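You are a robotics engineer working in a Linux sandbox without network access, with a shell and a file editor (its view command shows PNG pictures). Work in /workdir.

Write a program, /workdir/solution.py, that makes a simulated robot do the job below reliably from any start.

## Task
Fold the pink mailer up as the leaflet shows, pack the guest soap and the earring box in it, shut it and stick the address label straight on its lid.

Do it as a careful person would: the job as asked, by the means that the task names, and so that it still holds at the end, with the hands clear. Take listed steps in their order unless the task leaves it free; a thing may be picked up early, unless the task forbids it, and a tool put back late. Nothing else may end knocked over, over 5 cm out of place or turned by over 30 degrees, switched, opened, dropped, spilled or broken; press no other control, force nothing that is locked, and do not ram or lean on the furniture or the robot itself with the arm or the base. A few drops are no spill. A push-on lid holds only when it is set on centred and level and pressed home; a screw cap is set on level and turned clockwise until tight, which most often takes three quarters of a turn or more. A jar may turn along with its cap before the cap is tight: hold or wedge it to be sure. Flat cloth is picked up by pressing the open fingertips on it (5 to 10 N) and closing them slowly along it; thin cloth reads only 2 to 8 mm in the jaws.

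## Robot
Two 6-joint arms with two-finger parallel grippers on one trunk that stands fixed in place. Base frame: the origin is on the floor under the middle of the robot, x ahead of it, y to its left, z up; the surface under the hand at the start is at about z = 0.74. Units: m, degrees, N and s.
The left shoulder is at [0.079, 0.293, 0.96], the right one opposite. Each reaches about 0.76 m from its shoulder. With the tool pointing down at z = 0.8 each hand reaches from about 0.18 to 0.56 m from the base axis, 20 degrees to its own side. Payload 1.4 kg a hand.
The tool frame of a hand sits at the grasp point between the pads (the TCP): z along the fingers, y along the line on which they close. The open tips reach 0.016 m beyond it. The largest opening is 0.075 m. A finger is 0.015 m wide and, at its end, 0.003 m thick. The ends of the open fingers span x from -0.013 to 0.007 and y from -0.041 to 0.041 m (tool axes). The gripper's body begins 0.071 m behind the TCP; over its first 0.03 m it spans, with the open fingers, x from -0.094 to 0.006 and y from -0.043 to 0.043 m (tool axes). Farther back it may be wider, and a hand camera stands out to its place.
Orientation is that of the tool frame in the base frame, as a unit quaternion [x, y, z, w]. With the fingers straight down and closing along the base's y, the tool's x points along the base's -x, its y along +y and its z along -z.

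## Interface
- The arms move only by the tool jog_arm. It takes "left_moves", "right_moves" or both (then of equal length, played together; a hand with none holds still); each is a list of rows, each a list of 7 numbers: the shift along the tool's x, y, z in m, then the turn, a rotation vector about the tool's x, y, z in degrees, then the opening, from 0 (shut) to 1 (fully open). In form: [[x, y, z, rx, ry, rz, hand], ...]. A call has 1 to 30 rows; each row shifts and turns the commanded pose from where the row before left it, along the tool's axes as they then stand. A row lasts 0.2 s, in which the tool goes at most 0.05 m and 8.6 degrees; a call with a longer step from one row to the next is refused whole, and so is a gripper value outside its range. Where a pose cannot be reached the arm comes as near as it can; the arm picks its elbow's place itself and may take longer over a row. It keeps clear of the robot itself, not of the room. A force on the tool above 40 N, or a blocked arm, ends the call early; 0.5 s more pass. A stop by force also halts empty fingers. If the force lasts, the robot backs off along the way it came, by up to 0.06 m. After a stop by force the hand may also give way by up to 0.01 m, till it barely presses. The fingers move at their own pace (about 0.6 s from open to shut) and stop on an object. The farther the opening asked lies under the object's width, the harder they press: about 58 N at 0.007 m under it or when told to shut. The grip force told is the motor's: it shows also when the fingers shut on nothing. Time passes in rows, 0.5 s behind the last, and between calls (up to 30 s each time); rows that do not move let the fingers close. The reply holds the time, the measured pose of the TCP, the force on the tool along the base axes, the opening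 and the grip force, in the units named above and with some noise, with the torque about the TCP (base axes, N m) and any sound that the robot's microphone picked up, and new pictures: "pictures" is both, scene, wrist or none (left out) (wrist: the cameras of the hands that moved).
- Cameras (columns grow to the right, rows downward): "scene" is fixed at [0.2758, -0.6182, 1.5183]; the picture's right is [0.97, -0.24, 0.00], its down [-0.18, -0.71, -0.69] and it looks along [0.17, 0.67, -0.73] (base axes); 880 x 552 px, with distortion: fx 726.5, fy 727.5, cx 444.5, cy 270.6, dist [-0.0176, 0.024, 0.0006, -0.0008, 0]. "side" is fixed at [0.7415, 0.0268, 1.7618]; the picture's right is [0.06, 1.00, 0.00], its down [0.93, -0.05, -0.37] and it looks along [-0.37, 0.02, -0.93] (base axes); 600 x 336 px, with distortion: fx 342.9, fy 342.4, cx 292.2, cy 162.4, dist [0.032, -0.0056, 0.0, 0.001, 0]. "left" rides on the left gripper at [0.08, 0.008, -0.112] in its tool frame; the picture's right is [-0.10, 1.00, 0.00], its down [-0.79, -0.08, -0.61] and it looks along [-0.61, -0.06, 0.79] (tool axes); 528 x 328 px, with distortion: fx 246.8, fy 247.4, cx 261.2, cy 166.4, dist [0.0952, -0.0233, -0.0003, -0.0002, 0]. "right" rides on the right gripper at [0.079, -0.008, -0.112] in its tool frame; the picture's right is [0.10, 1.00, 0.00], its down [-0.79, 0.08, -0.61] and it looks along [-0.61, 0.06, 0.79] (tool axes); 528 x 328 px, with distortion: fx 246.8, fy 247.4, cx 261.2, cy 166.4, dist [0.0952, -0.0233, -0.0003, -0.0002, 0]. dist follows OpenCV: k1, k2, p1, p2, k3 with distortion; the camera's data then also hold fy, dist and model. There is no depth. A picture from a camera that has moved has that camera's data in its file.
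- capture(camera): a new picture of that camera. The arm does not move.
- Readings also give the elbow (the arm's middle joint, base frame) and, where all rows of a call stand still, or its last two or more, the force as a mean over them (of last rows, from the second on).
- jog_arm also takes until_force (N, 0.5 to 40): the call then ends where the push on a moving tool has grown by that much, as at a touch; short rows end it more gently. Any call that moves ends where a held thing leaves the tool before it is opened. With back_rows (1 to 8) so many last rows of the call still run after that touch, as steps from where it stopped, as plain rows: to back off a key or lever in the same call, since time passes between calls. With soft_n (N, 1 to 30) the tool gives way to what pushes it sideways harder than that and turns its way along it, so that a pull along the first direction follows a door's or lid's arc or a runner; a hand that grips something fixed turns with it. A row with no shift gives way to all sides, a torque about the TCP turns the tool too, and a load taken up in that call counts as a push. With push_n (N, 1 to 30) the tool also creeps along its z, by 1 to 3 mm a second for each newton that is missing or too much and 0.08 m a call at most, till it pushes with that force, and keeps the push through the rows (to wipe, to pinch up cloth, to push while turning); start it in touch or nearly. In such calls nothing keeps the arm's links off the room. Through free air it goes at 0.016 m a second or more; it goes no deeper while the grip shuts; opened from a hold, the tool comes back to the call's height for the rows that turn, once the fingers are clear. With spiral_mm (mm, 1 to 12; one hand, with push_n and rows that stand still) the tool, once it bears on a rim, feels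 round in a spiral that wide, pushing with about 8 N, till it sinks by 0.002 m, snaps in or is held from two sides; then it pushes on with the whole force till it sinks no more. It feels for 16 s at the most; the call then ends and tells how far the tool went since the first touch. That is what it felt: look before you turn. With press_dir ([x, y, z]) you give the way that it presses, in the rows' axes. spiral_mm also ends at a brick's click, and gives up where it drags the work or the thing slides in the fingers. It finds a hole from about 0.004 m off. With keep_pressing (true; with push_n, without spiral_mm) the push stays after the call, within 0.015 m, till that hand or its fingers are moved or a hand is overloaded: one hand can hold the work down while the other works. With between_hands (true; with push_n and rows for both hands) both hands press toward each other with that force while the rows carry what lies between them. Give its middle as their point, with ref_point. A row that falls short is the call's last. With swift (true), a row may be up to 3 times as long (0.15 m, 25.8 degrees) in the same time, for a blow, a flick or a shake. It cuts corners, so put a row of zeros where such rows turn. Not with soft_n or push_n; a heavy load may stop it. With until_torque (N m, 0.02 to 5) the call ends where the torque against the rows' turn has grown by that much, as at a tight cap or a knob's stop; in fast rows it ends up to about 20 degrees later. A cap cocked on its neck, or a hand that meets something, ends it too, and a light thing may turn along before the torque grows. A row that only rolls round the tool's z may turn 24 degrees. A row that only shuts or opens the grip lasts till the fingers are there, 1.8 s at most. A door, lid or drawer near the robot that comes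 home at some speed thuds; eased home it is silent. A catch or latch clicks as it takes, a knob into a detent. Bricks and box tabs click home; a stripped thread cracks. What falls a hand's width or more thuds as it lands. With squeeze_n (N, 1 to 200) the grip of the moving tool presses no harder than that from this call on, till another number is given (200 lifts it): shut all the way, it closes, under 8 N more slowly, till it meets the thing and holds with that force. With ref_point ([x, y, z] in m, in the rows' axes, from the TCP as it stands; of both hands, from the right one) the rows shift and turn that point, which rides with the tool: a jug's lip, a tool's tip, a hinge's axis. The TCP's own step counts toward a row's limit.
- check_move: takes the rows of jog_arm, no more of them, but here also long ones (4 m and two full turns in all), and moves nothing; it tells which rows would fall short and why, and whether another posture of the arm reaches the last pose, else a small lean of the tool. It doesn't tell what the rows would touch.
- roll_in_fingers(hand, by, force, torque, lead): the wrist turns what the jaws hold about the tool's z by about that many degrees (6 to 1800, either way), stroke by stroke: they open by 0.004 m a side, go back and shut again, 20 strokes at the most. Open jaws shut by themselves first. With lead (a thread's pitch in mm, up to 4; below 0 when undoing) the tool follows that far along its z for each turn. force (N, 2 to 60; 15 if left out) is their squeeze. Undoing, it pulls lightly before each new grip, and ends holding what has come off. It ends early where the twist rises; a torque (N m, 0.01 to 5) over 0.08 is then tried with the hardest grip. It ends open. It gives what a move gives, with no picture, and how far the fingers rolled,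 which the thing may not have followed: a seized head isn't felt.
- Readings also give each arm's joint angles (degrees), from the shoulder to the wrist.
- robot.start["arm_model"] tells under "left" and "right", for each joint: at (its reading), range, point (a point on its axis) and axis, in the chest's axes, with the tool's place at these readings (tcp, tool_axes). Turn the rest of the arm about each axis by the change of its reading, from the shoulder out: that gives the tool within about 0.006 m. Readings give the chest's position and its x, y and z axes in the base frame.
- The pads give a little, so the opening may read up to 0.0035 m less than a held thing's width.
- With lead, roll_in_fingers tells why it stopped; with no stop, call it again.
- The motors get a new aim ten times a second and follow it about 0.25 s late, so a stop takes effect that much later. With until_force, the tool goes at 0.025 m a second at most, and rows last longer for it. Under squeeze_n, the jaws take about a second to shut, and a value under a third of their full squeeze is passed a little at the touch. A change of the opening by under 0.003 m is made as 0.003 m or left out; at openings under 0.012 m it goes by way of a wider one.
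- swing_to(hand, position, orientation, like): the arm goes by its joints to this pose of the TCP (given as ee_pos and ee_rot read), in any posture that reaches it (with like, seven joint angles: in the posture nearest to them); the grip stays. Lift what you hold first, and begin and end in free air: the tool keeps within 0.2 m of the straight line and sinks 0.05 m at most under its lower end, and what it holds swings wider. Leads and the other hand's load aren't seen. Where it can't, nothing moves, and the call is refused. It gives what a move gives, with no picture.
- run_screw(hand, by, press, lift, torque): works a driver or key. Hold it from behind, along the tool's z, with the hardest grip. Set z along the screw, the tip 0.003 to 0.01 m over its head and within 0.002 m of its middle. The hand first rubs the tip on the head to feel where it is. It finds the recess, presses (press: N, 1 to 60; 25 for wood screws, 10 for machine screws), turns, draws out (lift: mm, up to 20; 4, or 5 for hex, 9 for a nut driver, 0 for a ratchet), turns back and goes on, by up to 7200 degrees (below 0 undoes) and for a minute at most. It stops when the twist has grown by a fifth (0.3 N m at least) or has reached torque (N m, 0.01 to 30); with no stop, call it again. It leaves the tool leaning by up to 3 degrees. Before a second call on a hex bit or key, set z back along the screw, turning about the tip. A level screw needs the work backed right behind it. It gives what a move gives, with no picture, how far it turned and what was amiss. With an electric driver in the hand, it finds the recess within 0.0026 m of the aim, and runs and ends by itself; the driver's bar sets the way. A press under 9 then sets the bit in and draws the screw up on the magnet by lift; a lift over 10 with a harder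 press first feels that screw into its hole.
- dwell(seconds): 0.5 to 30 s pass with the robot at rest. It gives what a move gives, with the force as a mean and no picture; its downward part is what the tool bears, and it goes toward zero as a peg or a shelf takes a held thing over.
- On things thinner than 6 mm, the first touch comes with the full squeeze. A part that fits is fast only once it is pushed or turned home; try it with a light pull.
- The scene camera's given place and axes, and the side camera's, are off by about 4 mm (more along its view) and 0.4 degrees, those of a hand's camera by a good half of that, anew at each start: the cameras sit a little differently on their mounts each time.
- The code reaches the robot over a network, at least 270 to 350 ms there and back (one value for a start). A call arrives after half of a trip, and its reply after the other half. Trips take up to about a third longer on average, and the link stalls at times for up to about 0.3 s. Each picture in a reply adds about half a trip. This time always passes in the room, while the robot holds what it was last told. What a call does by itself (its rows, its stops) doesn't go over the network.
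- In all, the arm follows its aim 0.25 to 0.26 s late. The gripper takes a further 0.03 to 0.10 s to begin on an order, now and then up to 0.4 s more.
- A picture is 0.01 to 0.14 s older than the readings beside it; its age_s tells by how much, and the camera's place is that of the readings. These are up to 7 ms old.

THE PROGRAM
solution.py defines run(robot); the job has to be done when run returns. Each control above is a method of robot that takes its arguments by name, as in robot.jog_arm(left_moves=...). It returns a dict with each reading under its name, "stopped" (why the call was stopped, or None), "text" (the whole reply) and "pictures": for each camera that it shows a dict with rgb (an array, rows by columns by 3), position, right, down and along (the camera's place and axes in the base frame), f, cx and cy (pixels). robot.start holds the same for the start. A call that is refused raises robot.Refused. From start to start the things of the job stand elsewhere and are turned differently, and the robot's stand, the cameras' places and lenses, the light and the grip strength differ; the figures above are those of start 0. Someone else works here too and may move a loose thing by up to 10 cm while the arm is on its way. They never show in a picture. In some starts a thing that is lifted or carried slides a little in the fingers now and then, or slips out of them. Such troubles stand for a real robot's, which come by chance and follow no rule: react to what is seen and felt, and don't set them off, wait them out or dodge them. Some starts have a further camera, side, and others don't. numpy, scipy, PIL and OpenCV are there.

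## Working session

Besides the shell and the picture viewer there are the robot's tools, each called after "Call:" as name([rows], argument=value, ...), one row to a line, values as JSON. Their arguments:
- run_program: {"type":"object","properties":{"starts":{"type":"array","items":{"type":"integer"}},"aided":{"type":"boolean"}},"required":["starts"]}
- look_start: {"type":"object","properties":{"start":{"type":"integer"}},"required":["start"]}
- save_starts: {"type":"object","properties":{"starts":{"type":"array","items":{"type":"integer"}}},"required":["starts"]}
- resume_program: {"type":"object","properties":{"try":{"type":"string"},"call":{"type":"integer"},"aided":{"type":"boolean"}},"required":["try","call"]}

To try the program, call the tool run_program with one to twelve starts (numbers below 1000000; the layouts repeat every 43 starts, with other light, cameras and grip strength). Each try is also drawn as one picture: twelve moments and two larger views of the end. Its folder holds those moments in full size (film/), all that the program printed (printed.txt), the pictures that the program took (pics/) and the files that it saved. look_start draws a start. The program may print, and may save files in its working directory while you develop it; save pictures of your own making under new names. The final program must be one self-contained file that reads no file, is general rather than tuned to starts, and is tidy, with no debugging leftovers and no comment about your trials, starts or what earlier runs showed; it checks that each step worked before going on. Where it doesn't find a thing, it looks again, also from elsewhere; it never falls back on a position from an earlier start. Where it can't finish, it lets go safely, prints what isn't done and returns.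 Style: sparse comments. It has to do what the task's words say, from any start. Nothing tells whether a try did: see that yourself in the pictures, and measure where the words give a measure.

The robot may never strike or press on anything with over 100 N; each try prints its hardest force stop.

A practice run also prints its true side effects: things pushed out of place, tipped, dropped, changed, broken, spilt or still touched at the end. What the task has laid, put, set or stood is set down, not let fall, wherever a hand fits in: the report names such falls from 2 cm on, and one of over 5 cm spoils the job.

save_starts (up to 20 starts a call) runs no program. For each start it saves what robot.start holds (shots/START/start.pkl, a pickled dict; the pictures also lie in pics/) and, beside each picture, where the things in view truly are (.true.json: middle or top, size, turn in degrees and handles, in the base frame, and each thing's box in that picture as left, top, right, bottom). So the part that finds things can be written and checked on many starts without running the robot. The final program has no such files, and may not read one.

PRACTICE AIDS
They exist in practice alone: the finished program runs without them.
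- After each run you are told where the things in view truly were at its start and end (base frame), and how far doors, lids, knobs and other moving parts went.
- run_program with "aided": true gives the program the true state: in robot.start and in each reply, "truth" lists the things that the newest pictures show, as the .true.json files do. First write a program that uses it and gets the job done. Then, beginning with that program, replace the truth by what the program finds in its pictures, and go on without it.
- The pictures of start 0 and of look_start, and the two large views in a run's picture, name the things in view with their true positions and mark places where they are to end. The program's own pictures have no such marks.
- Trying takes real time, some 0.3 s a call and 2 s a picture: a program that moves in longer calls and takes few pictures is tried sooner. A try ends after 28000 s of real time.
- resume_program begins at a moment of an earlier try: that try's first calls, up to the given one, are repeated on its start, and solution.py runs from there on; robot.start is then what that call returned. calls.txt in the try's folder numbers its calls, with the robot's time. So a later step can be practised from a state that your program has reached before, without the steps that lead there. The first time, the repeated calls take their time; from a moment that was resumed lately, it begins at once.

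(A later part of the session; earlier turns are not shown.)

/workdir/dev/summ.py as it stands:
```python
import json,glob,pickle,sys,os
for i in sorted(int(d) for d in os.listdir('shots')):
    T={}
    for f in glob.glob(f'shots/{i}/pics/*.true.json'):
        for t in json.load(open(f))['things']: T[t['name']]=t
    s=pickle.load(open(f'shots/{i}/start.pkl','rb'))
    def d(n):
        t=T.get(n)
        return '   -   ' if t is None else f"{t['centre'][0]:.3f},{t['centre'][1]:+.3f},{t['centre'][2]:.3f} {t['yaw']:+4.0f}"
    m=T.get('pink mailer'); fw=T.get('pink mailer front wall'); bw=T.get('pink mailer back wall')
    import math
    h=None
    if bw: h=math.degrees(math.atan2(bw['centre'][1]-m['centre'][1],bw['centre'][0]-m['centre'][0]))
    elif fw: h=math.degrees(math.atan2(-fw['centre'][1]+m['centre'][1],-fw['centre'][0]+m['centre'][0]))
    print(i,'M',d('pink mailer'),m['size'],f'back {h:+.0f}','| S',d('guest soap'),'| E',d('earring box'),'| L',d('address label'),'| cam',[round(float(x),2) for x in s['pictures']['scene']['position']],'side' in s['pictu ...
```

```bash
cd /workdir && sed -i 's/h=None/h=999/' dev/summ.py && python3 dev/summ.py | tail -14
cat > dev/common.py <<'E'
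import json,glob,pickle,os,math
import numpy as np, cv2
def load(i):
    s=pickle.load(open(f'/workdir/shots/{i}/start.pkl','rb'))
    T={}
    for f in glob.glob(f'/workdir/shots/{i}/pics/*.true.json'):
        for t in json.load(open(f))['things']: T[t['name']]=t
    return s,T
def project(c,P):
    P=np.asarray(P,float)
    d=P-np.asarray(c['position'])
    z=d@np.asarray(c['along']); x=d@np.asarray(c['right'])/z; y=d@np.asarray(c['down'])/z
    k1,k2,p1,p2,k3=c['dist']
    r2=x*x+y*y; g=1+k1*r2+k2*r2*r2+k3*r2**3
    xd=x*g+2*p1*x*y+p2*(r2+2*x*x); yd=y*g+p1*(r2+2*y*y)+2*p2*x*y
    bad=(z<0.02)|(r2>2.2)
    u=np.where(bad,-1e4,c['f']*xd+c['cx']); v=np.where(bad,-1e4,c['fy']*yd+c['cy'])
    return np.stack([u,v],-1)
def rectify(c,o,ex,ey,w,h,res):
    u,v=np.meshgrid(np.arange(w),np.arange(h))
    P=np.asarray(o)+res*((u-w/2)[...,None]*np.asarray(ex)+(v-h/2)[...,None]*np.asarray(ey))
    m=project(c,P).astype(np.float32)
    return cv2.remap(np.ascontiguousarray(c['rgb']),m[...,0],m[...,1],cv2.INTER_CUBIC)
def save(n,im): cv2.imwrite(n,im[...,::-1])
E
python3 -c "
import sys; sys.path.insert(0,'dev')
from common import *
ims=[]
for i in range(43):
    s,T=load(i)
    im=rectify(s['pictures']['scene'],[0.5,0,0.741],[0,-1,0],[-1,0,0],440,300,0.003)
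    cv2.putText(im,str(i),(5,20),0,0.7,(255,255,0),2)
    cv2.line(im,(220,0),(220,300),(0,255,0),1)
    for x in (0.2,0.4,0.6,0.8): cv2.line(im,(215,int(150-(x-0.5)/0.003)),(225,int(150-(x-0.5)/0.003)),(0,255,0),1)
    ims.append(im)
ims+= [ims[0]*0]*5
for k in range(3):
    save(f'out/top{k}.png',np.vstack([np.hstack(ims[k*16+r*4:k*16+r*4+4]) for r in range(4)]))
"
```

```text
34 M 0.402,-0.063,0.741  +66 [0.186, 0.103, 0.003] back +999 | S 0.458,+0.283,0.749 +144 | E 0.566,+0.230,0.749 -142 | L 0.377,-0.353,0.815 -105 | cam [0.8, -0.6, 1.48] True
35 M 0.441,+0.026,0.741 +149 [0.186, 0.103, 0.003] back -121 | S 0.435,+0.448,0.749 -122 | E 0.356,+0.270,0.749 -102 | L 0.523,-0.294,0.815  -83 | cam [-0.11, 1.36, 1.83] True
36 M 0.528,-0.051,0.741  +89 [0.186, 0.103, 0.003] back +179 | S 0.411,+0.320,0.749  -67 | E 0.518,+0.415,0.749  +90 | L 0.464,-0.361,0.815 -124 | cam [0.12, -0.61, 1.51] True
37 M 0.487,+0.008,0.741  +63 [0.186, 0.103, 0.003] back +153 | S 0.560,+0.344,0.749 -165 | E 0.458,+0.271,0.749  +21 | L 0.575,-0.396,0.815 -116 | cam [0.25, -0.55, 1.62] True
38 M 0.406,-0.068,0.741 -104 [0.186, 0.103, 0.003] back -15 | S 0.480,+0.338,0.749  +26 | E 0.352,+0.186,0.749  -13 | L 0.466,-0.411,0.815 -104 | cam [0.85, 0.51, 1.53] True
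39 M 0.492,-0.055,0.741 -133 [0.186, 0.103, 0.003] back -43 | S 0.411,+0.201,0.749 +150 | E 0.448,+0.315,0.749 -101 | L 0.414,-0.450,0.815  -90 | cam [-0.56, -1.12, 1.78] True
40 M 0.540,+0.017,0.741  +78 [0.186, 0.103, 0.003] back +168 | S 0.434,+0.283,0.749  +57 | E 0.432,+0.398,0.749  -35 | L 0.473,-0.288,0.815  -75 | cam [0.26, -0.69, 1.4] True
41 M 0.454,-0.046,0.741  -31 [0.186, 0.103, 0.003] back +59 | S 0.510,+0.408,0.749  +47 | E 0.396,+0.364,0.749 -163 | L 0.441,-0.350,0.815  -90 | cam [0.28, 0.81, 1.37] True
42 M 0.378,+0.034,0.741  -60 [0.186, 0.103, 0.003] back +30 | S 0.386,+0.374,0.749 +118 | E 0.337,+0.483,0.749 -104 | L 0.496,-0.242,0.815 -108 | cam [0.1, 0.82, 1.47] True
43 M 0.386,-0.060,0.741  -70 [0.186, 0.103, 0.003] back +20 | S 0.367,+0.275,0.749  +19 | E 0.305,+0.379,0.749 +116 | L 0.536,-0.235,0.815  -65 | cam [0.13, 0.7, 1.52] True
44 M 0.285,-0.017,0.741 -102 [0.186, 0.103, 0.003] back -12 | S 0.574,+0.233,0.749 +175 | E 0.431,+0.361,0.749 +165 | L 0.378,-0.335,0.815 -123 | cam [0.84, 0.42, 1.52] True
45 M 0.342,+0.098,0.741 -135 [0.186, 0.103, 0.003] back -45 | S 0.487,+0.348,0.749  +20 | E 0.309,+0.302,0.749  -20 | L 0.377,-0.407,0.815  -60 | cam [0.74, 0.67, 1.91] True
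86 M 0.386,-0.060,0.741  -70 [0.186, 0.103, 0.003] back +20 | S 0.367,+0.275,0.749  +19 | E 0.305,+0.379,0.749 +116 | L 0.536,-0.235,0.815  -65 | cam [0.08, 0.71, 1.48] True
87 M 0.285,-0.018,0.741 -102 [0.186, 0.103, 0.003] back -11 | S 0.574,+0.233,0.749 +175 | E 0.431,+0.361,0.749 +165 | L 0.378,-0.335,0.815 -123 | cam [0.13, 0.75, 1.35] True
```

View /workdir/out/top0.png

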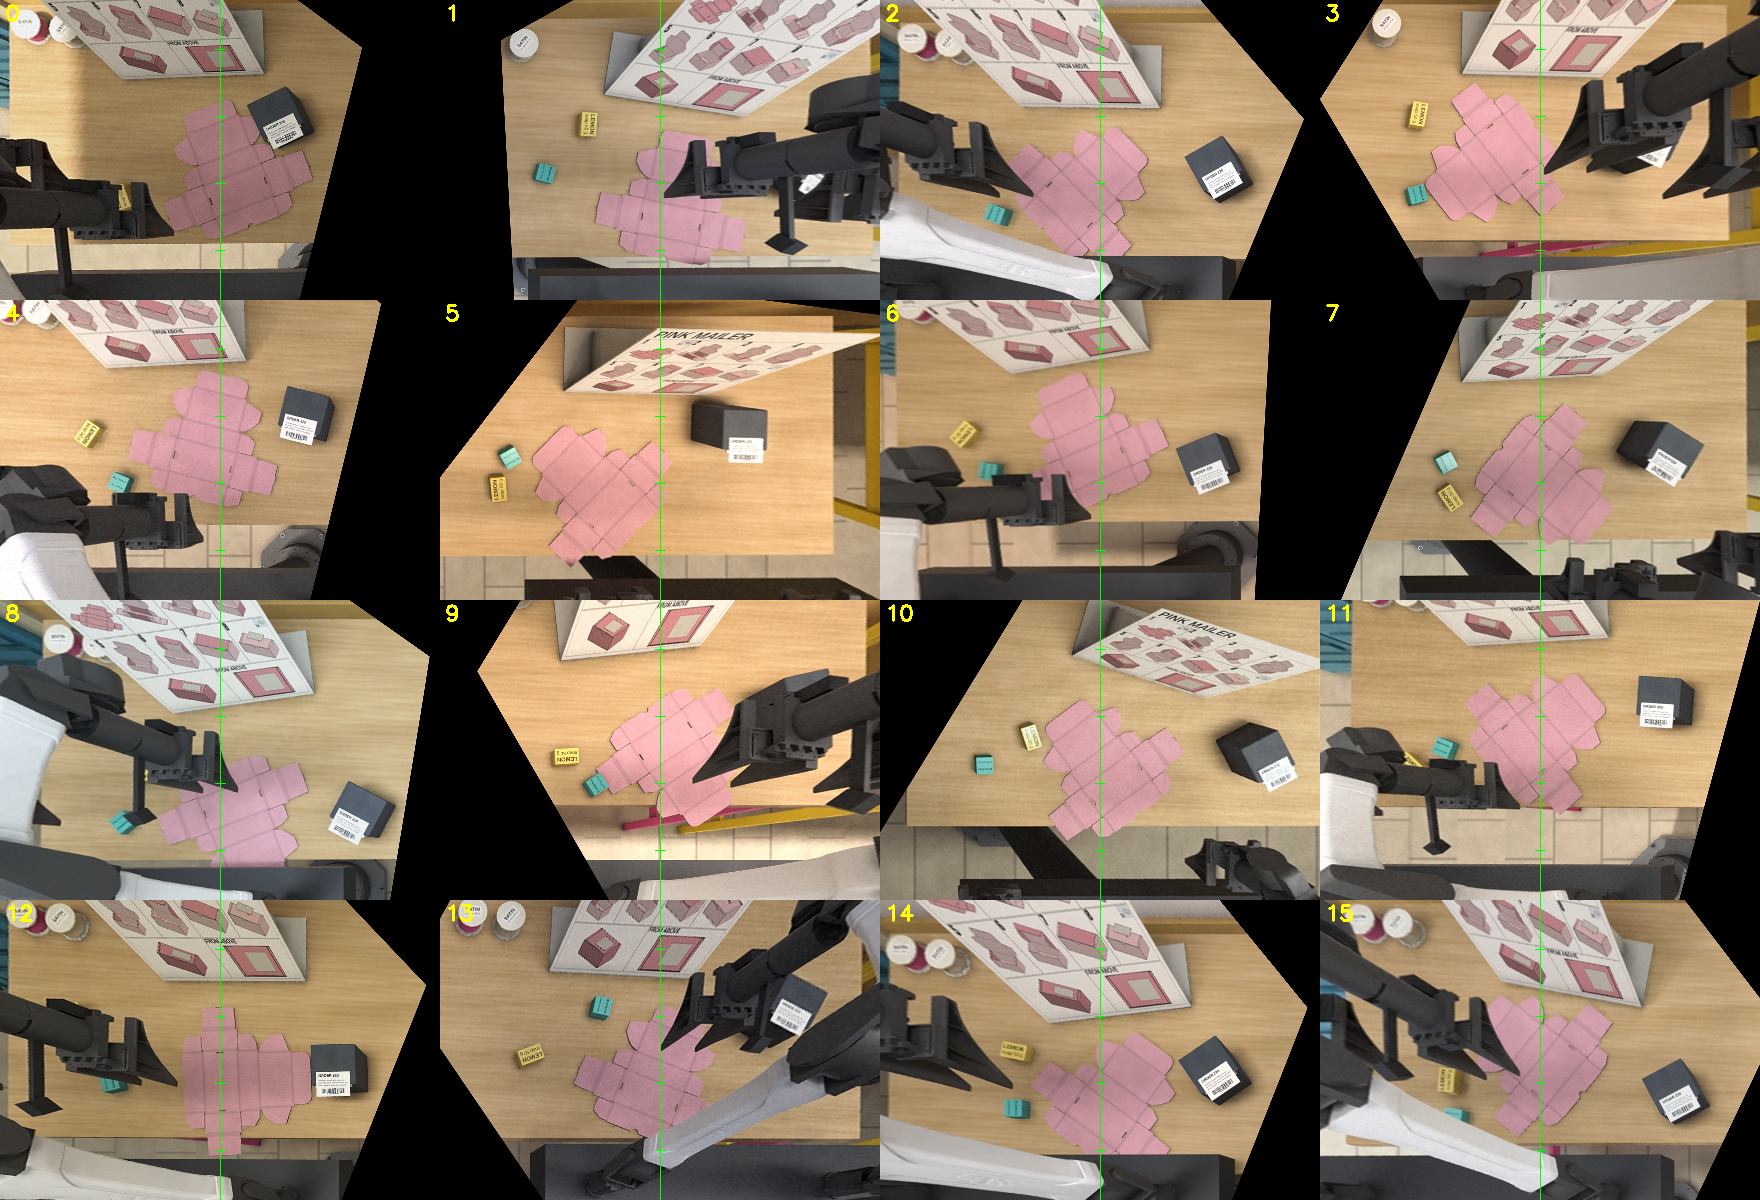

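View /workdir/out/top1.png

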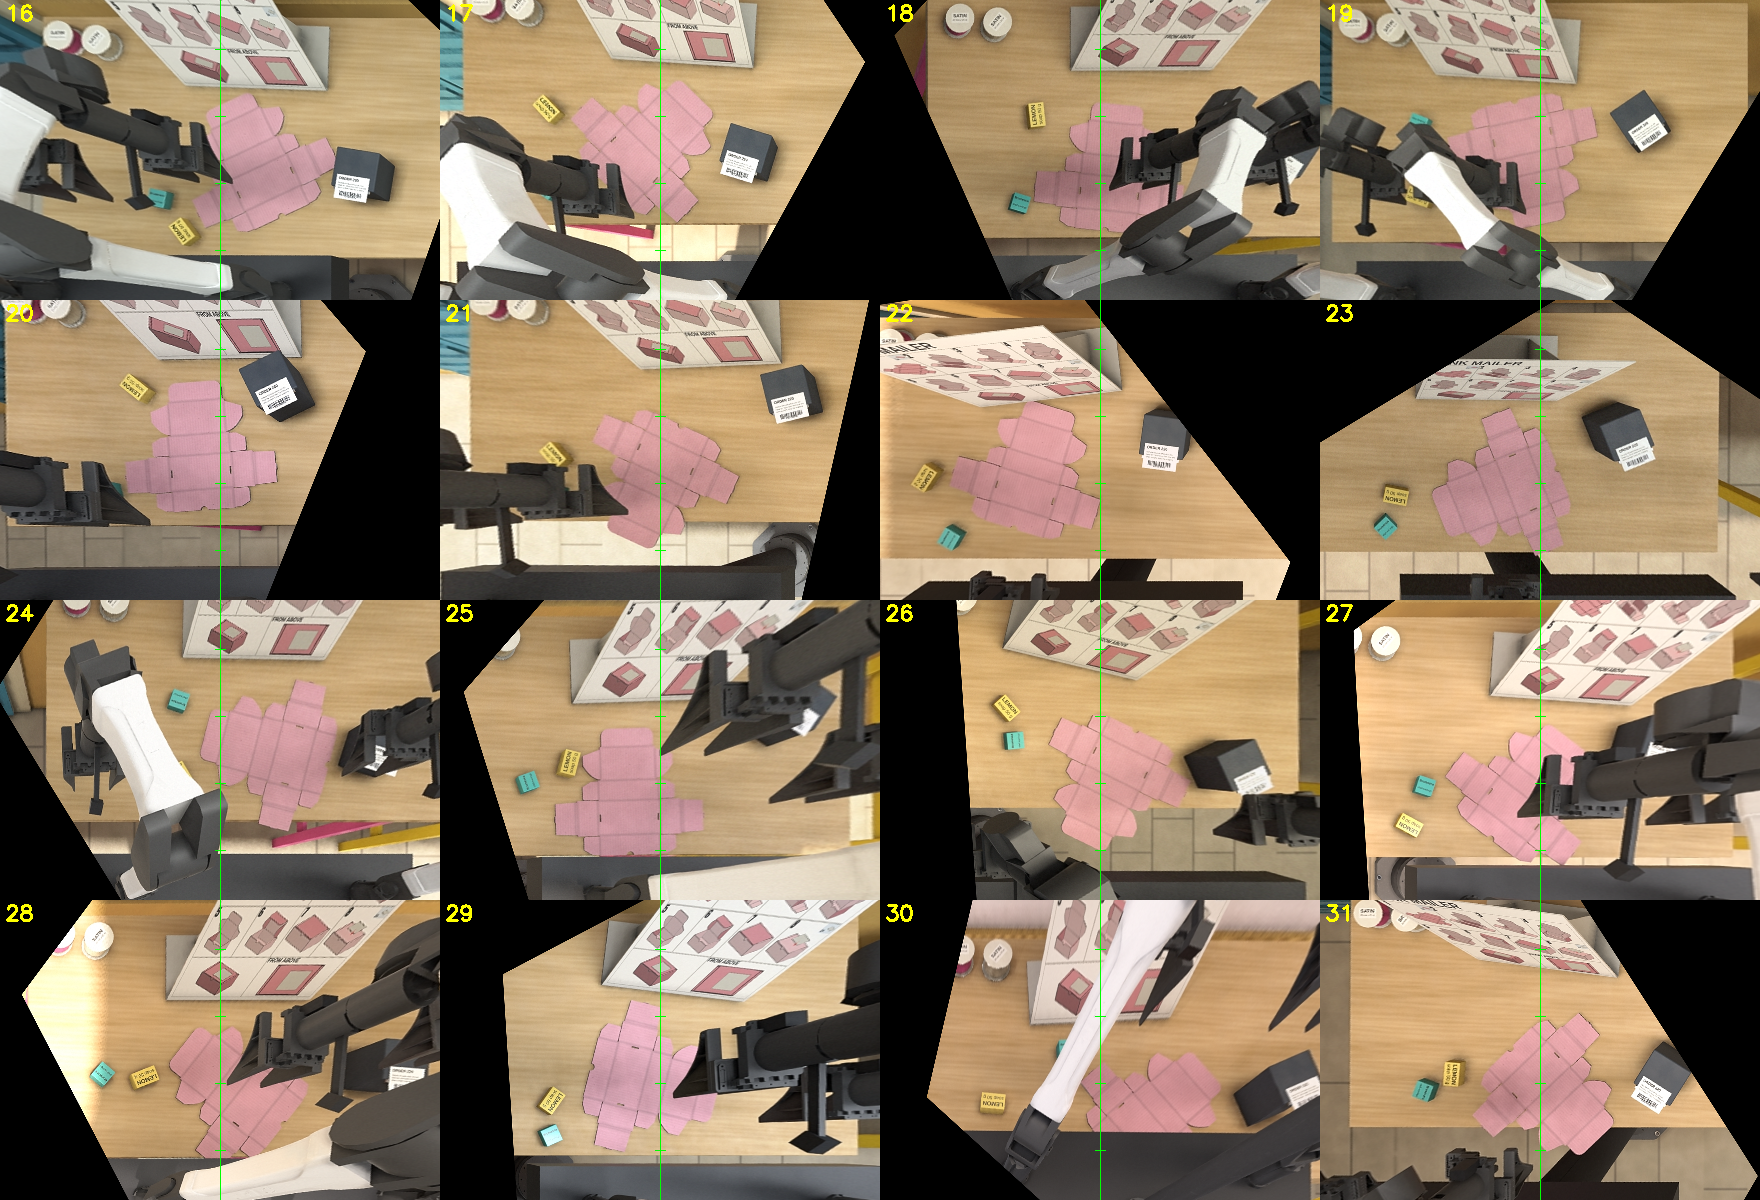

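View /workdir/out/top2.png

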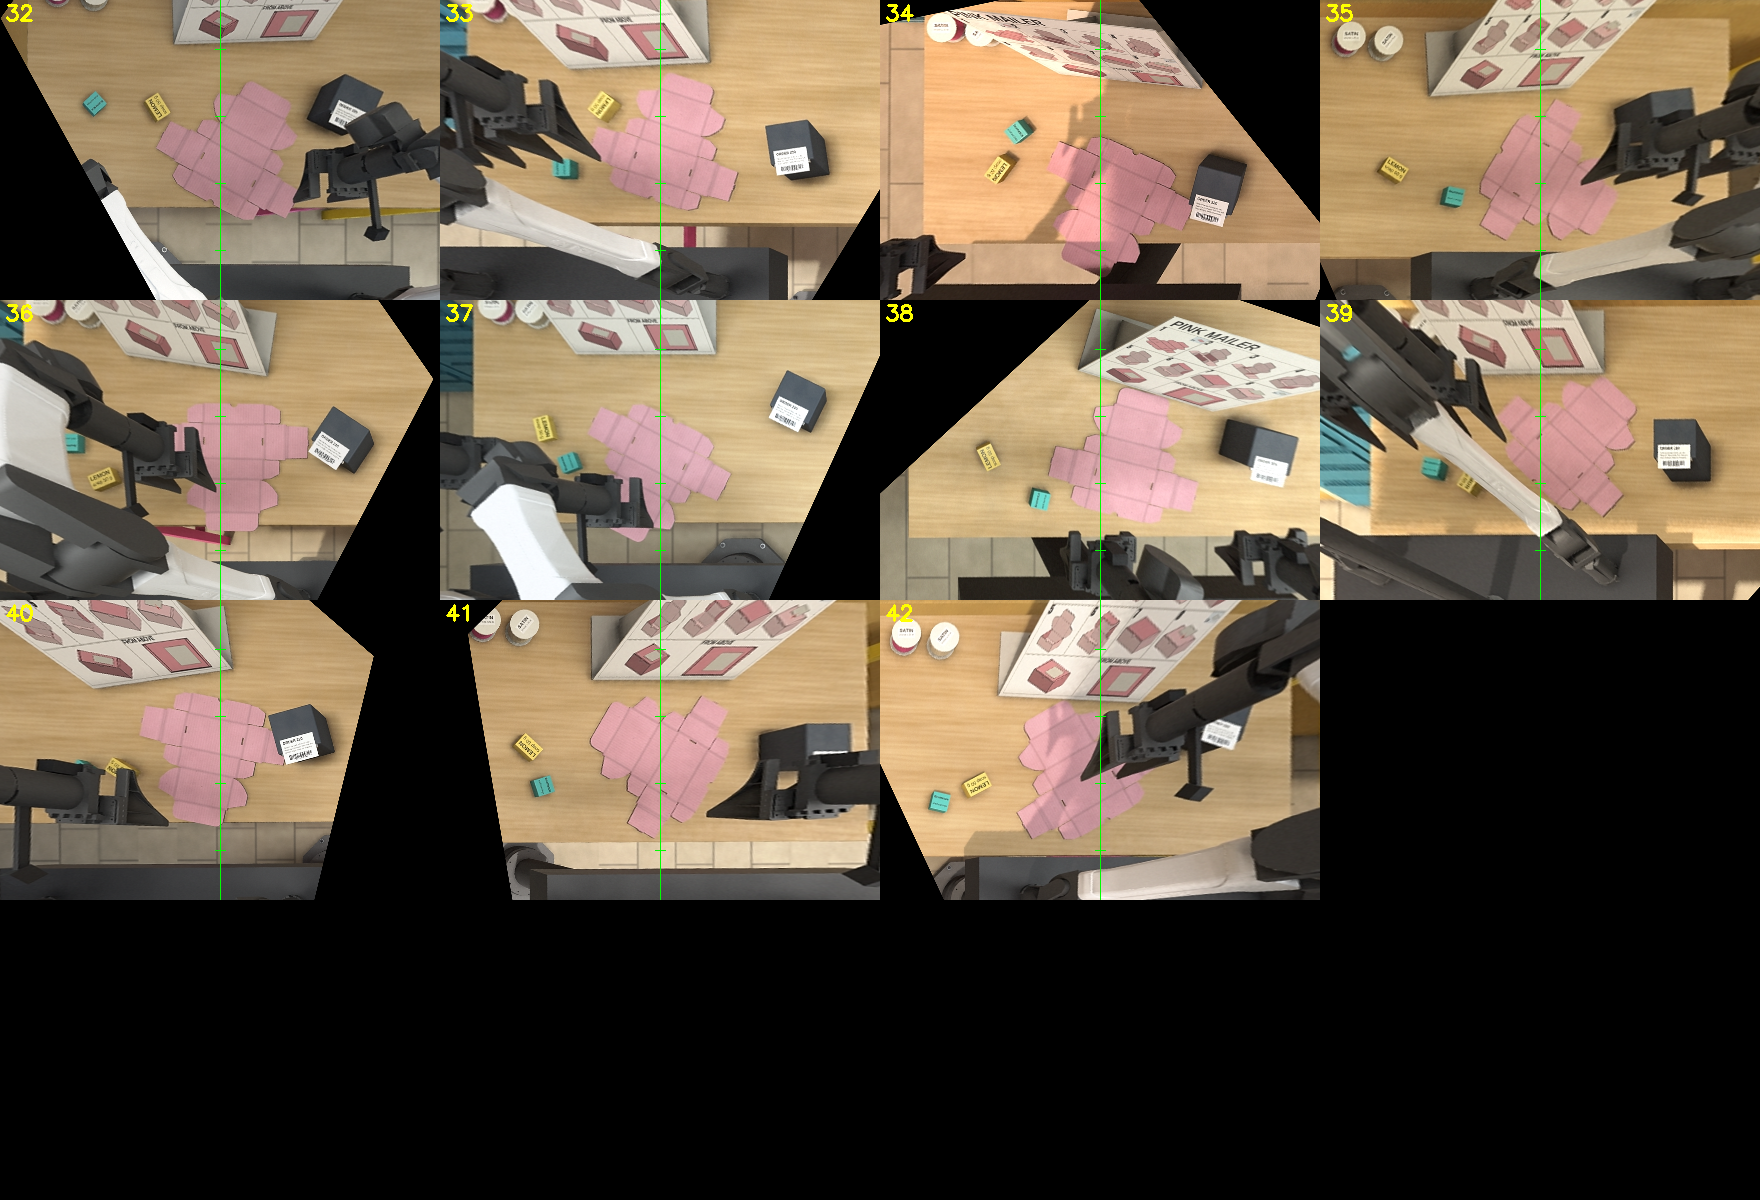

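```bash
cd /workdir && cat > dev/geom.py <<'E'
import sys; sys.path.insert(0,'/workdir/dev')
from common import *
from collections import defaultdict
D=defaultdict(lambda: defaultdict(list))
acc=[]
for i in range(43):
    s,T=load(i)
    m=T['pink mailer']; 
    ax=None
    for n in ['pink mailer back wall','pink mailer lid']:
        if n in T: ax=T[n]['axis']
    yaw=np.radians(m['yaw']); 
    ex=np.array([np.cos(yaw),np.sin(yaw),0]); ey=np.array([-ex[1],ex[0],0]); R=np.stack([ex,ey,[0,0,1]],1); c=np.array(m['centre'])
    for n,t in T.items():
        if 'mailer' not in n: continue
        for k in ('centre','pivot','top'):
            if k in t: D[n][k].append(R.T@(np.array(t[k])-c))
        if 'handles' in t: D[n]['h'].append(R.T@(np.array(t['handles'][0])-c))
        if 'axis' in t: D[n]['axis'].append(R.T@np.array(t['axis'])/1000); D[n]['so'].append(np.array(t['shut_open']+[t['now']])/1000)
        if 'size' in t and len(t['size'])==2: D[n]['size'].append(np.array(t['size']))
    acc.append((i,rectify(s['pictures']['scene'],c+[0,0,0.0015]+0.08*ey,ex,-ey,1000,1000,0.0005)))
for n in sorted(D):
    print(n)
    for k,v in D[n].items(): print('   ',k,len(v),np.round(np.mean(v,0)*1000,1),np.round(np.std(v,0)*1000,1))
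for i,im in acc:
    if i in (0,20,22,23,5,26,4): save(f'out/blank{i}.png',im)
E
python3 dev/geom.py
```

```text
pink mailer
    centre 43 [0. 0. 0.] [0. 0. 0.]
pink mailer back wall
    centre 34 [ 0.1 82.2  0. ] [0.5 0.4 0. ]
    pivot 34 [ 0.  51.5  0. ] [0.5 0.4 0. ]
    axis 34 [ 1. -0.  0.] [0. 0. 0.]
    so 34 [90.  0.  0.] [0. 0. 0.]
pink mailer front wall
    centre 28 [ -0.1 -81.7   0. ] [0.6 0.5 0. ]
    pivot 28 [ -0.1 -51.5   0. ] [0.5 0.4 0. ]
    axis 28 [-1.  0.  0.] [0. 0. 0.]
    so 28 [90.  0.  0.] [0. 0. 0.]
pink mailer inside
    top 43 [0.1 3.9 2. ] [0.4 0.4 0. ]
    size 43 [142.  76.] [0. 0.]
pink mailer left back ear
    centre 31 [-112.5   80.3    0. ] [0.6 0.6 0. ]
    pivot 31 [-90.   82.6   0. ] [0.5 0.5 0. ]
    h 31 [-129.5   76.6    0. ] [0.5 0.6 0. ]
    axis 31 [-0.  1.  0.] [0. 0. 0.]
    so 31 [90.  0.  0.] [0. 0. 0.]
pink mailer left front ear
    centre 28 [-112.6  -80.5    0. ] [0.6 0.8 0. ]
    pivot 28 [-90.  -82.7   0. ] [0.7 0.5 0. ]
    h 28 [-129.5  -76.7    0. ] [0.6 0.8 0. ]
    axis 28 [0. 1. 0.] [0. 0. 0.]
    so 28 [90.  0.  0.] [0. 0. 0.]
pink mailer left inner wall
    centre 30 [-1.909e+02 -1.000e-01  0.000e+00] [0.5 1.  0. ]
    pivot 30 [-161.1   -0.     0. ] [0.4 0.9 0. ]
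    h 30 [-213.3    0.     0. ] [0.4 1.3 0. ]
    axis 30 [-0.  1.  0.] [0. 0. 0.]
    so 30 [90.  0.  0.] [0. 0. 0.]
pink mailer left lid wing
    centre 22 [-104.4  162.4    0. ] [0.9 0.6 0. ]
    pivot 22 [-82.  160.7   0. ] [0.9 0.5 0. ]
    h 22 [-126.1  172.3    0. ] [0.9 0.7 0. ]
    axis 22 [-0.  1.  0.] [0. 0. 0.]
    so 22 [90.  0.  0.] [0. 0. 0.]
pink mailer left outer wall
    centre 36 [-124.    0.    0.] [0.4 0.7 0. ]
    pivot 36 [-93.3  -0.    0. ] [0.4 0.7 0. ]
    axis 36 [0. 1. 0.] [0. 0. 0.]
    so 36 [90.  0.  0.] [0. 0. 0.]
pink mailer left wall top
    centre 33 [-157.9   -0.     0. ] [0.4 0.9 0. ]
    pivot 33 [-1.543e+02 -1.000e-01  0.000e+00] [0.4 0.9 0. ]
    axis 33 [-0.  1.  0.] [0. 0. 0.]
    so 33 [90.  0.  0.] [0. 0. 0.]
pink mailer lid
    centre 26 [  0.2 162.4   0. ] [0.8 0.4 0. ]
    pivot 26 [ -0.  112.4   0. ] [0.7 0.3 0. ]
    axis 26 [ 1. -0.  0.] [0. 0. 0.]
    so 26 [90.  0.  0.] [0. 0. 0.]
pink mailer right back ear
    centre 32 [112.6  80.4   0. ] [0.4 0.7 0. ]
    pivot 32 [90.  82.7  0. ] [0.6 0.6 0. ]
    h 32 [129.5  76.5   0. ] [0.5 0.7 0. ]
    axis 32 [-0. -1.  0.] [0. 0. 0.]
    so 32 [90.  0.  0.] [0. 0. 0.]
pink mailer right front ear
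    centre 30 [112.3 -80.8   0. ] [0.6 0.7 0. ]
    pivot 30 [ 89.7 -82.9   0. ] [0.7 0.7 0. ]
    h 30 [129.2 -77.    0. ] [0.6 0.8 0. ]
    axis 30 [-0. -1.  0.] [0. 0. 0.]
    so 30 [90.  0.  0.] [0. 0. 0.]
pink mailer right inner wall
    centre 28 [190.8  -0.3   0. ] [0.3 0.9 0. ]
    pivot 28 [161.   -0.4   0. ] [0.3 0.9 0. ]
    h 28 [213.1  -0.4   0. ] [0.4 1.2 0. ]
    axis 28 [-0. -1.  0.] [0. 0. 0.]
    so 28 [90.  0.  0.] [0. 0. 0.]
pink mailer right lid wing
    centre 25 [104.6 162.3   0. ] [0.7 0.7 0. ]
    pivot 25 [ 82.3 160.5   0. ] [0.8 0.6 0. ]
    h 25 [126.4 172.1   0. ] [0.7 0.7 0. ]
    axis 25 [-0. -1.  0.] [0. 0. 0.]
    so 25 [90.  0.  0.] [0. 0. 0.]
pink mailer right outer wall
    centre 35 [123.9  -0.2   0. ] [0.4 0.9 0. ]
    pivot 35 [93.3 -0.2  0. ] [0.4 0.6 0. ]
    axis 35 [-0. -1.  0.] [0. 0. 0.]
    so 35 [90.  0.  0.] [0. 0. 0.]
pink mailer right wall top
    centre 32 [157.8  -0.3   0. ] [0.4 0.9 0. ]
    pivot 32 [154.2  -0.3   0. ] [0.5 0.8 0. ]
    axis 32 [-0. -1.  0.] [0. 0. 0.]
    so 32 [90.  0.  0.] [0. 0. 0.]
pink mailer tuck flap
    centre 17 [  0.  239.1   0. ] [1.  0.4 0. ]
    pivot 17 [1.000e-01 2.121e+02 0.000e+00] [0.9 0.3 0. ]
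    h 17 [2.000e-01 2.581e+02 0.000e+00] [1.1 0.4 0. ]
    axis 17 [ 1. -0.  0.] [0. 0. 0.]
    so 17 [90.  0.  0.] [0. 0. 0.]
```

View /workdir/out/blank20.png

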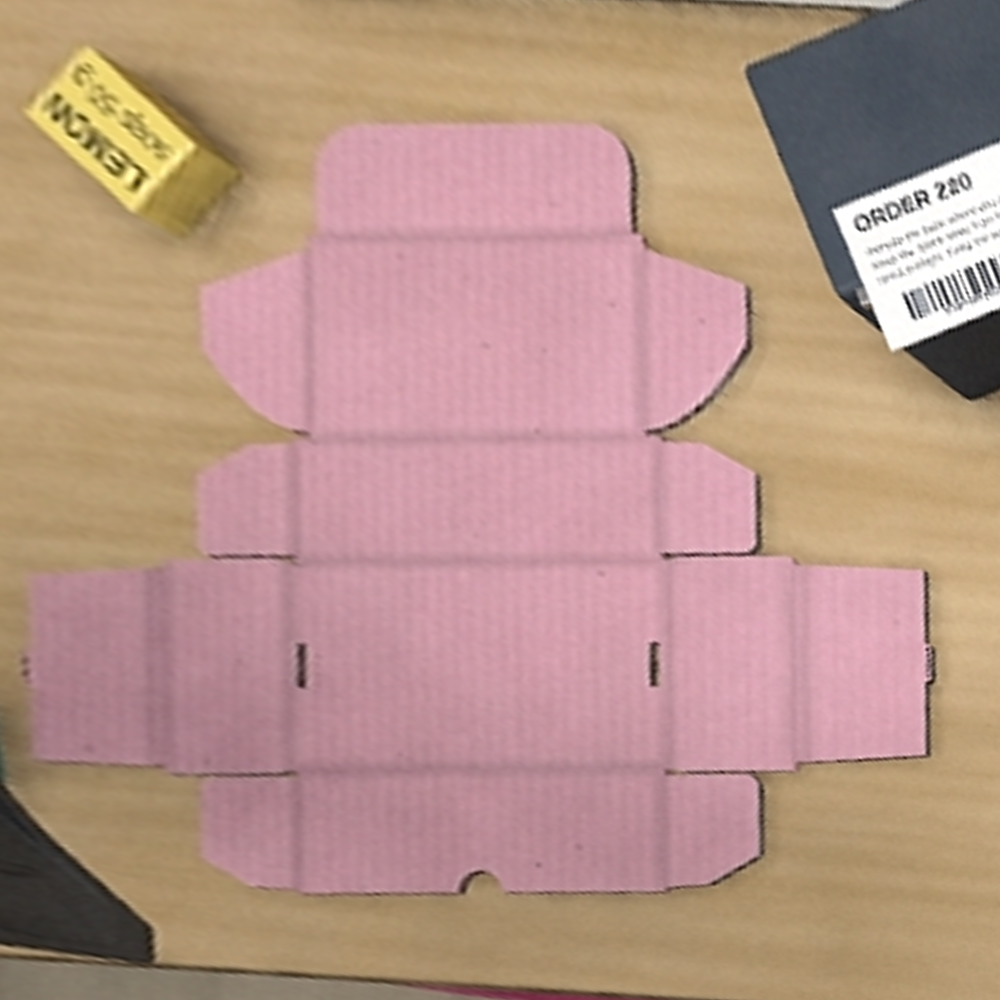

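```bash
cd /workdir
cat > solution.py <<'E'
import numpy as np, pickle, os, sys
def run(robot):
    print(os.getcwd(), sys.version, os.cpu_count())
    print([a for a in dir(robot) if not a.startswith('_')])
    print(robot.start.keys())
    def show(r,t=''):
        print('---',t); print(r['text']); print({k:v for k,v in r.items() if k not in('text','pictures','truth')}.keys())
    r=robot.jog_arm(left_moves=[[0,0,0,0,0,0,1]],pictures='none'); show(r,'zero')
    for k in range(3):
        r=robot.jog_arm(left_moves=[[0,0,0.02,0,0,0,1]],pictures='none'); print(r['clock'],r['left_ee_pos'],r['left_ee_rot'],r['left_contact_force'])
    for k in range(6):
        r=robot.jog_arm(left_moves=[[0,0.002,0,0,0,0,1]],pictures='none'); print(r['clock'],r['left_ee_pos'],r['left_ee_rot'],r['left_contact_force'])
    for k in range(6):
        r=robot.jog_arm(left_moves=[[0,-0.002,0,0,0,0,1]],pictures='none'); print(r['clock'],r['left_ee_pos'],r['left_ee_rot'],r['left_contact_force'])
    for k in range(3):
        r=robot.jog_arm(left_moves=[[0,0,0,0,0,0,1]],pictures='none'); print(r['clock'],r['left_ee_pos'],r['left_ee_rot'],r['left_contact_force'])
    r=robot.check_move(left_moves=[[0,0,0.1,0,0,0,1],[0,-0.25,0,0,0,0,1],[-0.5,0,0,0,0,0,1]]); print(r)
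    r=robot.jog_arm(left_moves=[[0,0,0,0,0,0,0]],pictures='both'); show(r,'shut')
    print(r['truth'])
    r=robot.capture(camera='side'); print(r.keys(), r['text'])
    r=robot.jog_arm(left_moves=[[0,0,0.01,0,0,0,0]]*25,until_force=6,pictures='both'); show(r,'touch')
    r=robot.jog_arm(left_moves=[[0,0,-0.01,0,0,0,0]]*3,pictures='both'); show(r,'up')
    pickle.dump(r,open('last.pkl','wb'))
E
```

```text
(no output)
```

Call:
run_program(starts=[20], aided=true)

```text
start 20: the program ran to its end; ended at 33 s after 24 calls; force stops 0; side effects: none; picture: runs/004_start20/film.png
truly, at the start (base frame, m): pink mailer middle [0.438, 0.045, 0.741], turned -86.0 degrees; guest soap middle [0.679, 0.22, 0.749], turned 51.0 degrees; pink mailer inside top [0.442, 0.046, 0.743], turned -86.0 degrees; earring box middle [0.375, 0.306, 0.749], turned -77.0 degrees; address label middle [0.61, -0.24, 0.815], turned -64.0 degrees; pink mailer right front ear middle [0.365, -0.073, 0.741], turned to -0.0 degrees (shut 90.0, open 0.0); pink mailer front wall middle [0.356, 0.04, 0.741], turned to 0.0 degrees (shut 90.0, open 0.0); pink mailer left front ear middle [0.349, 0.152, 0.741], turned to -0.0 degrees (shut 90.0, open 0.0); pink mailer left inner wall middle [0.424, 0.236, 0.741], turned to -0.0 degrees (shut 90.0, open 0.0); pink mailer left wall top middle [0.426, 0.203, 0.741], turned to -0.0 degrees (shut 90.0, open 0.0); pink mailer left outer wall middle [0.429, 0.169, 0.741], turned to -0.0 degrees (shut 90.0, open 0.0); pink mailer right outer wall middle [0.446, -0.078, 0.741], turned to -0.0 degrees (shut 90.0, open 0.0); pink mailer right wall top middle [0.449, -0.112, 0.741], turned to -0.0 degrees (shut 90.0, open 0.0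); pink mailer right inner wall middle [0.451, -0.145, 0.741], turned to -0.0 degrees (shut 90.0, open 0.0); pink mailer left back ear middle [0.51, 0.163, 0.741], turned to 0.0 degrees (shut 90.0, open 0.0); pink mailer right back ear middle [0.526, -0.061, 0.741], turned to 0.0 degrees (shut 90.0, open 0.0)
truly, at the end (base frame, m): pink mailer middle [0.438, 0.045, 0.741], turned -86.0 degrees; guest soap middle [0.679, 0.22, 0.749], turned 51.0 degrees; pink mailer inside top [0.442, 0.046, 0.743], turned -86.0 degrees; earring box middle [0.375, 0.306, 0.749], turned -77.0 degrees; address label middle [0.61, -0.24, 0.815], turned -64.0 degrees; pink mailer left front ear middle [0.349, 0.152, 0.741], turned to -0.0 degrees (shut 90.0, open 0.0); pink mailer left inner wall middle [0.424, 0.236, 0.741], turned to -0.0 degrees (shut 90.0, open 0.0); pink mailer left wall top middle [0.426, 0.203, 0.741], turned to -0.0 degrees (shut 90.0, open 0.0); pink mailer left outer wall middle [0.429, 0.169, 0.741], turned to -0.0 degrees (shut 90.0, open 0.0); pink mailer front wall middle [0.356, 0.04, 0.741], turned to 0.0 degrees (shut 90.0, open 0.0); pink mailer left back ear middle [0.51, 0.163, 0.741], turned to 0.0 degrees (shut 90.0, open 0.0); pink mailer right front ear middle [0.365, -0.073, 0.741], turned to -0.0 degrees (shut 90.0, open 0.0); pink mailer back wall middle [0.52, 0.051, 0.741], turned to -0.0 degrees (shut 90.0, open 0.0); pink mailer left lid wing middle [0.592, 0.161, 0.741], turned to 0.0 degrees (shut 90.0, open 0.0); pink mailer right outer wall middle [0.446, -0.078, 0.741], turned to -0.0 degrees (shut 90.0, open 0.0); pink mailer right wall top middle [0.449, -0.112, 0.741], turned to -0.0 degrees (shut 90.0, open 0.0)
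truly, parts that move: pink mailer right front ear turns from 90 (shut) to 0 (open) degrees: -0 at the start, -0 to -0 on the way, -0 at the end; pink mailer front wall turns from 90 (shut) to 0 (open) degrees: 0 at the start, 0 to 0 on the way, 0 at the end; pink mailer left front ear turns from 90 (shut) to 0 (open) degrees: -0 at the start, -0 to -0 on the way, -0 at the end; pink mailer left inner wall turns from 90 (shut) to 0 (open) degrees: -0 at the start, -0 to -0 on the way, -0 at the end; pink mailer left wall top turns from 90 (shut) to 0 (open) degrees: -0 at the start, -0 to -0 on the way, -0 at the end; pink mailer left outer wall turns from 90 (shut) to 0 (open) degrees: -0 at the start, -0 to -0 on the way, -0 at the end; pink mailer right outer wall turns from 90 (shut) to 0 (open) degrees: -0 at the start, -0 to -0 on the way, -0 at the end; pink mailer right wall top turns from 90 (shut) to 0 (open) degrees: -0 at the start, -0 to -0 on the way, -0 at the end
k: 31.0
left_ee_pos: [0.3349, 0.2136, 0.7552]
left_ee_rot: [0.007, 1.0, 0.003, -0.002]
left_contact_force: [2.4, -1.7, 3.7]
left_moment: [0.04, 0.0, -0.03]
left_width: 0.0
left_grasp_force: 45.1
left_joint angles: [15.4, 32.7, 0.0, 118.9, 28.7, 90.3, 14.6]
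left_elbow: [0.217, 0.257, 1.1821]
right_ee_pos: [0.269, -0.0552, 0.9556]
right_ee_rot: [-0.004, 1.0, 0.001, 0.004]
right_contact_force: [0.6, 1.0, 0.8]
right_moment: [0.01, 0.02, -0.01]
right_width: 0.075
right_grasp_force: 0.0
right_joint angles: [44.3, 17.4, 0.0, 89.9, 72.3, 90.3, 43.7]
right_elbow: [0.131, -0.2309, 1.212]
left joints allow a turn about the tool's z of: [140.0, -100.0]
chest position: [-0.0, -0.0001, 0.96]
chest axes: [[1.0, 0.0, 0.0], [0.0, 1.0, 0.0], [0.0, 0.0, 1.0]]
stopped in row 19 (left hand): the force on the tool changed by as much as was asked; the commanded pose now lies on the row's line, as far along as the tool got
dict_keys(['stopped', 'clock', 'left_ee_pos', 'left_ee_rot', 'left_contact_force', 'left_moment', 'left_width', 'left_grasp_force', 'left_joint angles', 'left_elbow', 'right_ee_pos', 'right_ee_rot', 'right_contact_force', 'right_moment', 'right_width', 'right_grasp_force', 'right_joint angles', 'right_elbow', "left joints allow a turn about the tool's z of", 'chest position', 'chest axes', 'stopped in row 19 (left hand)'])
--- up
clock: 32.8
left_ee_pos: [0.3365, 0.2138, 0.7824]
left_ee_rot: [0.006, 1.0, 0.003, 0.004]
left_contact_force: [-0.3, -0.6, -2.4]
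left_moment: [-0.03, -0.02, 0.04]
left_width: 0.0
left_grasp_force: 45.9
left_joint angles: [15.3, 28.1, 0.0, 118.0, 33.6, 90.3, 14.6]
left_elbow: [0.1992, 0.262, 1.193]
right_ee_pos: [0.269, -0.0552, 0.9556]
right_ee_rot: [-0.004, 1.0, 0.001, 0.004]
right_contact_force: [-1.6, -0.5, 0.0]
right_moment: [-0.02, 0.0, 0.03]
right_width: 0.075
right_grasp_force: 0.1
right_joint angles: [44.3, 17.4, 0.0, 89.9, 72.3, 90.3, 43.7]
right_elbow: [0.131, -0.2309, 1.212]
left joints allow a turn about the tool's z of: [140.0, -100.0]
chest position: [-0.0, -0.0001, 0.96]
chest axes: [[1.0, 0.0, 0.0], [0.0, 1.0, 0.0], [0.0, 0.0, 1.0]]
dict_keys(['stopped', 'clock', 'left_ee_pos', 'left_ee_rot', 'left_contact_force', 'left_moment', 'left_width', 'left_grasp_force', 'left_joint angles', 'left_elbow', 'right_ee_pos', 'right_ee_rot', 'right_contact_force', 'right_moment', 'right_width', 'right_grasp_force', 'right_joint angles', 'right_elbow', "left joints allow a turn about the tool's z of", 'chest position', 'chest axes'])
```

```bash
cd /workdir && ls -R runs/004_start20 | head -50; head -c 7000 runs/004_start20/printed.txt | cut -c1-600 | grep -v -e '^right_' -e '^chest'; cat runs/004_start20/calls.txt | head -30
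```

```text
runs/004_start20:
calls.txt
film
film.png
last.pkl
pics
printed.txt
solution.py

runs/004_start20/film:
00_0s.png
01_5s.png
02_5s.png
03_10s.png
04_16s.png
05_16s.png
06_22s.png
07_22s.png
08_31s.png
09_33s.png
10_33s.png
11_33s.png

runs/004_start20/pics:
000_left.json
000_left.png
000_right.json
000_right.png
000_scene.json
000_scene.png
000_side.json
000_side.png
024_left.json
024_left.png
024_scene.json
024_scene.png
025_side.json
025_side.png
026_left.json
026_left.png
026_scene.json
026_scene.png
027_left.json
027_left.png
027_scene.json
027_scene.png
/workdir/runs/004_start20 3.13.15 (main, Aug  5 2026, 12:25:43) [GCC 15.3.0] 2
['Refused', 'start']
dict_keys(['stopped', 'text', 'clock', 'left_ee_pos', 'left_ee_rot', 'left_contact_force', 'left_moment', 'left_width', 'left_grasp_force', 'left_joint angles', 'left_elbow', 'right_ee_pos', 'right_ee_rot', 'right_contact_force', 'right_moment', 'right_width', 'right_grasp_force', 'right_joint angles', 'right_elbow', 'chest position', 'chest axes', 'truth', 'pictures', 'arm_model'])
--- zero
clock: 0.9
left_ee_pos: [0.3354, 0.212, 0.9914]
left_ee_rot: [0.005, 1.0, 0.002, 0.005]
left_contact_force: [0.4, 0.0, 0.5]
left_mean force: [-0.24, -0.01, 0.0]
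left_moment: [-0.05, 0.0, 0.04]
left_width: 0.075
left_grasp_force: 0.2
left_joint angles: [15.6, 12.5, 0.0, 88.0, 79.0, 90.3, 15.0]
left_elbow: [0.1342, 0.279, 1.2179]
left joints allow a turn about the tool's z of: [140.0, -100.0]
dict_keys(['stopped', 'clock', 'left_ee_pos', 'left_ee_rot', 'left_contact_force', 'left_mean force', 'left_moment', 'left_width', 'left_grasp_force', 'left_joint angles', 'left_elbow', 'right_ee_pos', 'right_ee_rot', 'right_contact_force', 'right_mean force', 'right_moment', 'right_width', 'right_grasp_force', 'right_joint angles', 'right_elbow', "left joints allow a turn about the tool's z of", 'chest position', 'chest axes'])
2.0 [0.3311, 0.2133, 0.9712] [0.005, 1.0, 0.005, -0.003] [2.5, -1.6, 1.8]
3.0 [0.3312, 0.2131, 0.9514] [0.005, 1.0, 0.003, -0.002] [1.1, -0.1, 1.6]
4.1 [0.3321, 0.2125, 0.932] [0.005, 1.0, 0.003, -0.001] [-1.7, -0.3, 1.0]
5.1 [0.3344, 0.2137, 0.9303] [0.003, 1.0, 0.003, 0.003] [1.2, -1.0, 1.6]
6.2 [0.3347, 0.2155, 0.9303] [0.001, 1.0, 0.003, 0.003] [-1.4, -0.9, -1.3]
7.2 [0.3353, 0.2167, 0.9303] [0.001, 1.0, 0.003, 0.003] [-0.8, 0.4, 0.2]
8.3 [0.3343, 0.2196, 0.9299] [0.001, 1.0, 0.003, 0.001] [4.1, -2.0, -0.2]
9.3 [0.3347, 0.221, 0.9298] [0.001, 1.0, 0.003, 0.001] [1.7, -1.0, -1.0]
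10.4 [0.3353, 0.2225, 0.931] [0.001, 1.0, 0.003, 0.003] [2.0, -2.1, -1.0]
11.4 [0.335, 0.2213, 0.931] [0.002, 1.0, 0.003, 0.003] [-0.4, -0.1, -2.5]
12.5 [0.335, 0.2208, 0.9308] [0.003, 1.0, 0.003, 0.003] [1.2, -0.6, -0.3]
13.5 [0.3352, 0.219, 0.9316] [0.006, 1.0, 0.002, 0.004] [-3.0, 0.4, -1.8]
14.6 [0.3352, 0.2176, 0.9313] [0.008, 1.0, 0.002, 0.004] [-1.5, 0.3, -0.7]
15.6 [0.3346, 0.2163, 0.9315] [0.009, 1.0, 0.002, 0.004] [-1.1, -0.6, -0.6]
16.7 [0.3353, 0.2143, 0.9317] [0.009, 1.0, 0.002, 0.005] [-3.6, 2.1, -1.0]
17.7 [0.3353, 0.214, 0.9315] [0.009, 1.0, 0.002, 0.005] [-2.7, 1.1, -0.5]
18.8 [0.3353, 0.2139, 0.9315] [0.009, 1.0, 0.002, 0.005] [-2.4, 1.3, 0.5]
19.9 [0.3354, 0.2139, 0.9315] [0.009, 1.0, 0.002, 0.005] [-1.8, 1.9, 1.0]
{'stopped': None, 'text': 'left hand would fall short: row 2, 3 (row 2: the arm would meet the other arm; short by 0.097 m and 0.0 degrees; no clear posture reaches the last pose from here)', 'left hand would fall short': 'row 2, 3 (row 2: the arm would meet the other arm; short by 0.097 m and 0.0 degrees; no clear posture reaches the last pose from here)', 'truth': [{'name': 'pink mailer', 'centre': [0.438, 0.045, 0.741], 'size': [0.186, 0.103, 0.003], 'yaw': -86.0, 'tilt': 0, 'foot_top_z': [0.74, 0.743]}, {'name': 'guest soap', 'centre': [0.679, 0.22, 0.749], 'size': [0.07, 0.045, 0.018], 'y
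--- shut
clock: 21.7
left_ee_pos: [0.3353, 0.2137, 0.9313]
left_ee_rot: [0.008, 1.0, 0.002, 0.005]
left_contact_force: [-2.1, 0.5, -0.5]
left_mean force: [-2.04, 1.1, 0.21]
left_moment: [0.04, 0.01, -0.06]
left_width: 0.0
left_grasp_force: 45.7
left_joint angles: [15.4, 13.3, 0.0, 100.7, 65.5, 90.3, 14.5]
left_elbow: [0.1382, 0.2788, 1.2168]
1 0.9 s jog_arm
2 2.0 s jog_arm
3 3.0 s jog_arm
4 4.1 s jog_arm
5 5.1 s jog_arm
6 6.2 s jog_arm
7 7.2 s jog_arm
8 8.3 s jog_arm
9 9.3 s jog_arm
10 10.4 s jog_arm
11 11.4 s jog_arm
12 12.5 s jog_arm
13 13.5 s jog_arm
14 14.6 s jog_arm
15 15.6 s jog_arm
16 16.7 s jog_arm
17 17.7 s jog_arm
18 18.8 s jog_arm
19 19.9 s jog_arm
20 20.3 s check_move
21 21.7 s jog_arm
22 22.4 s capture
23 31.0 s jog_arm
24 32.8 s jog_arm
```

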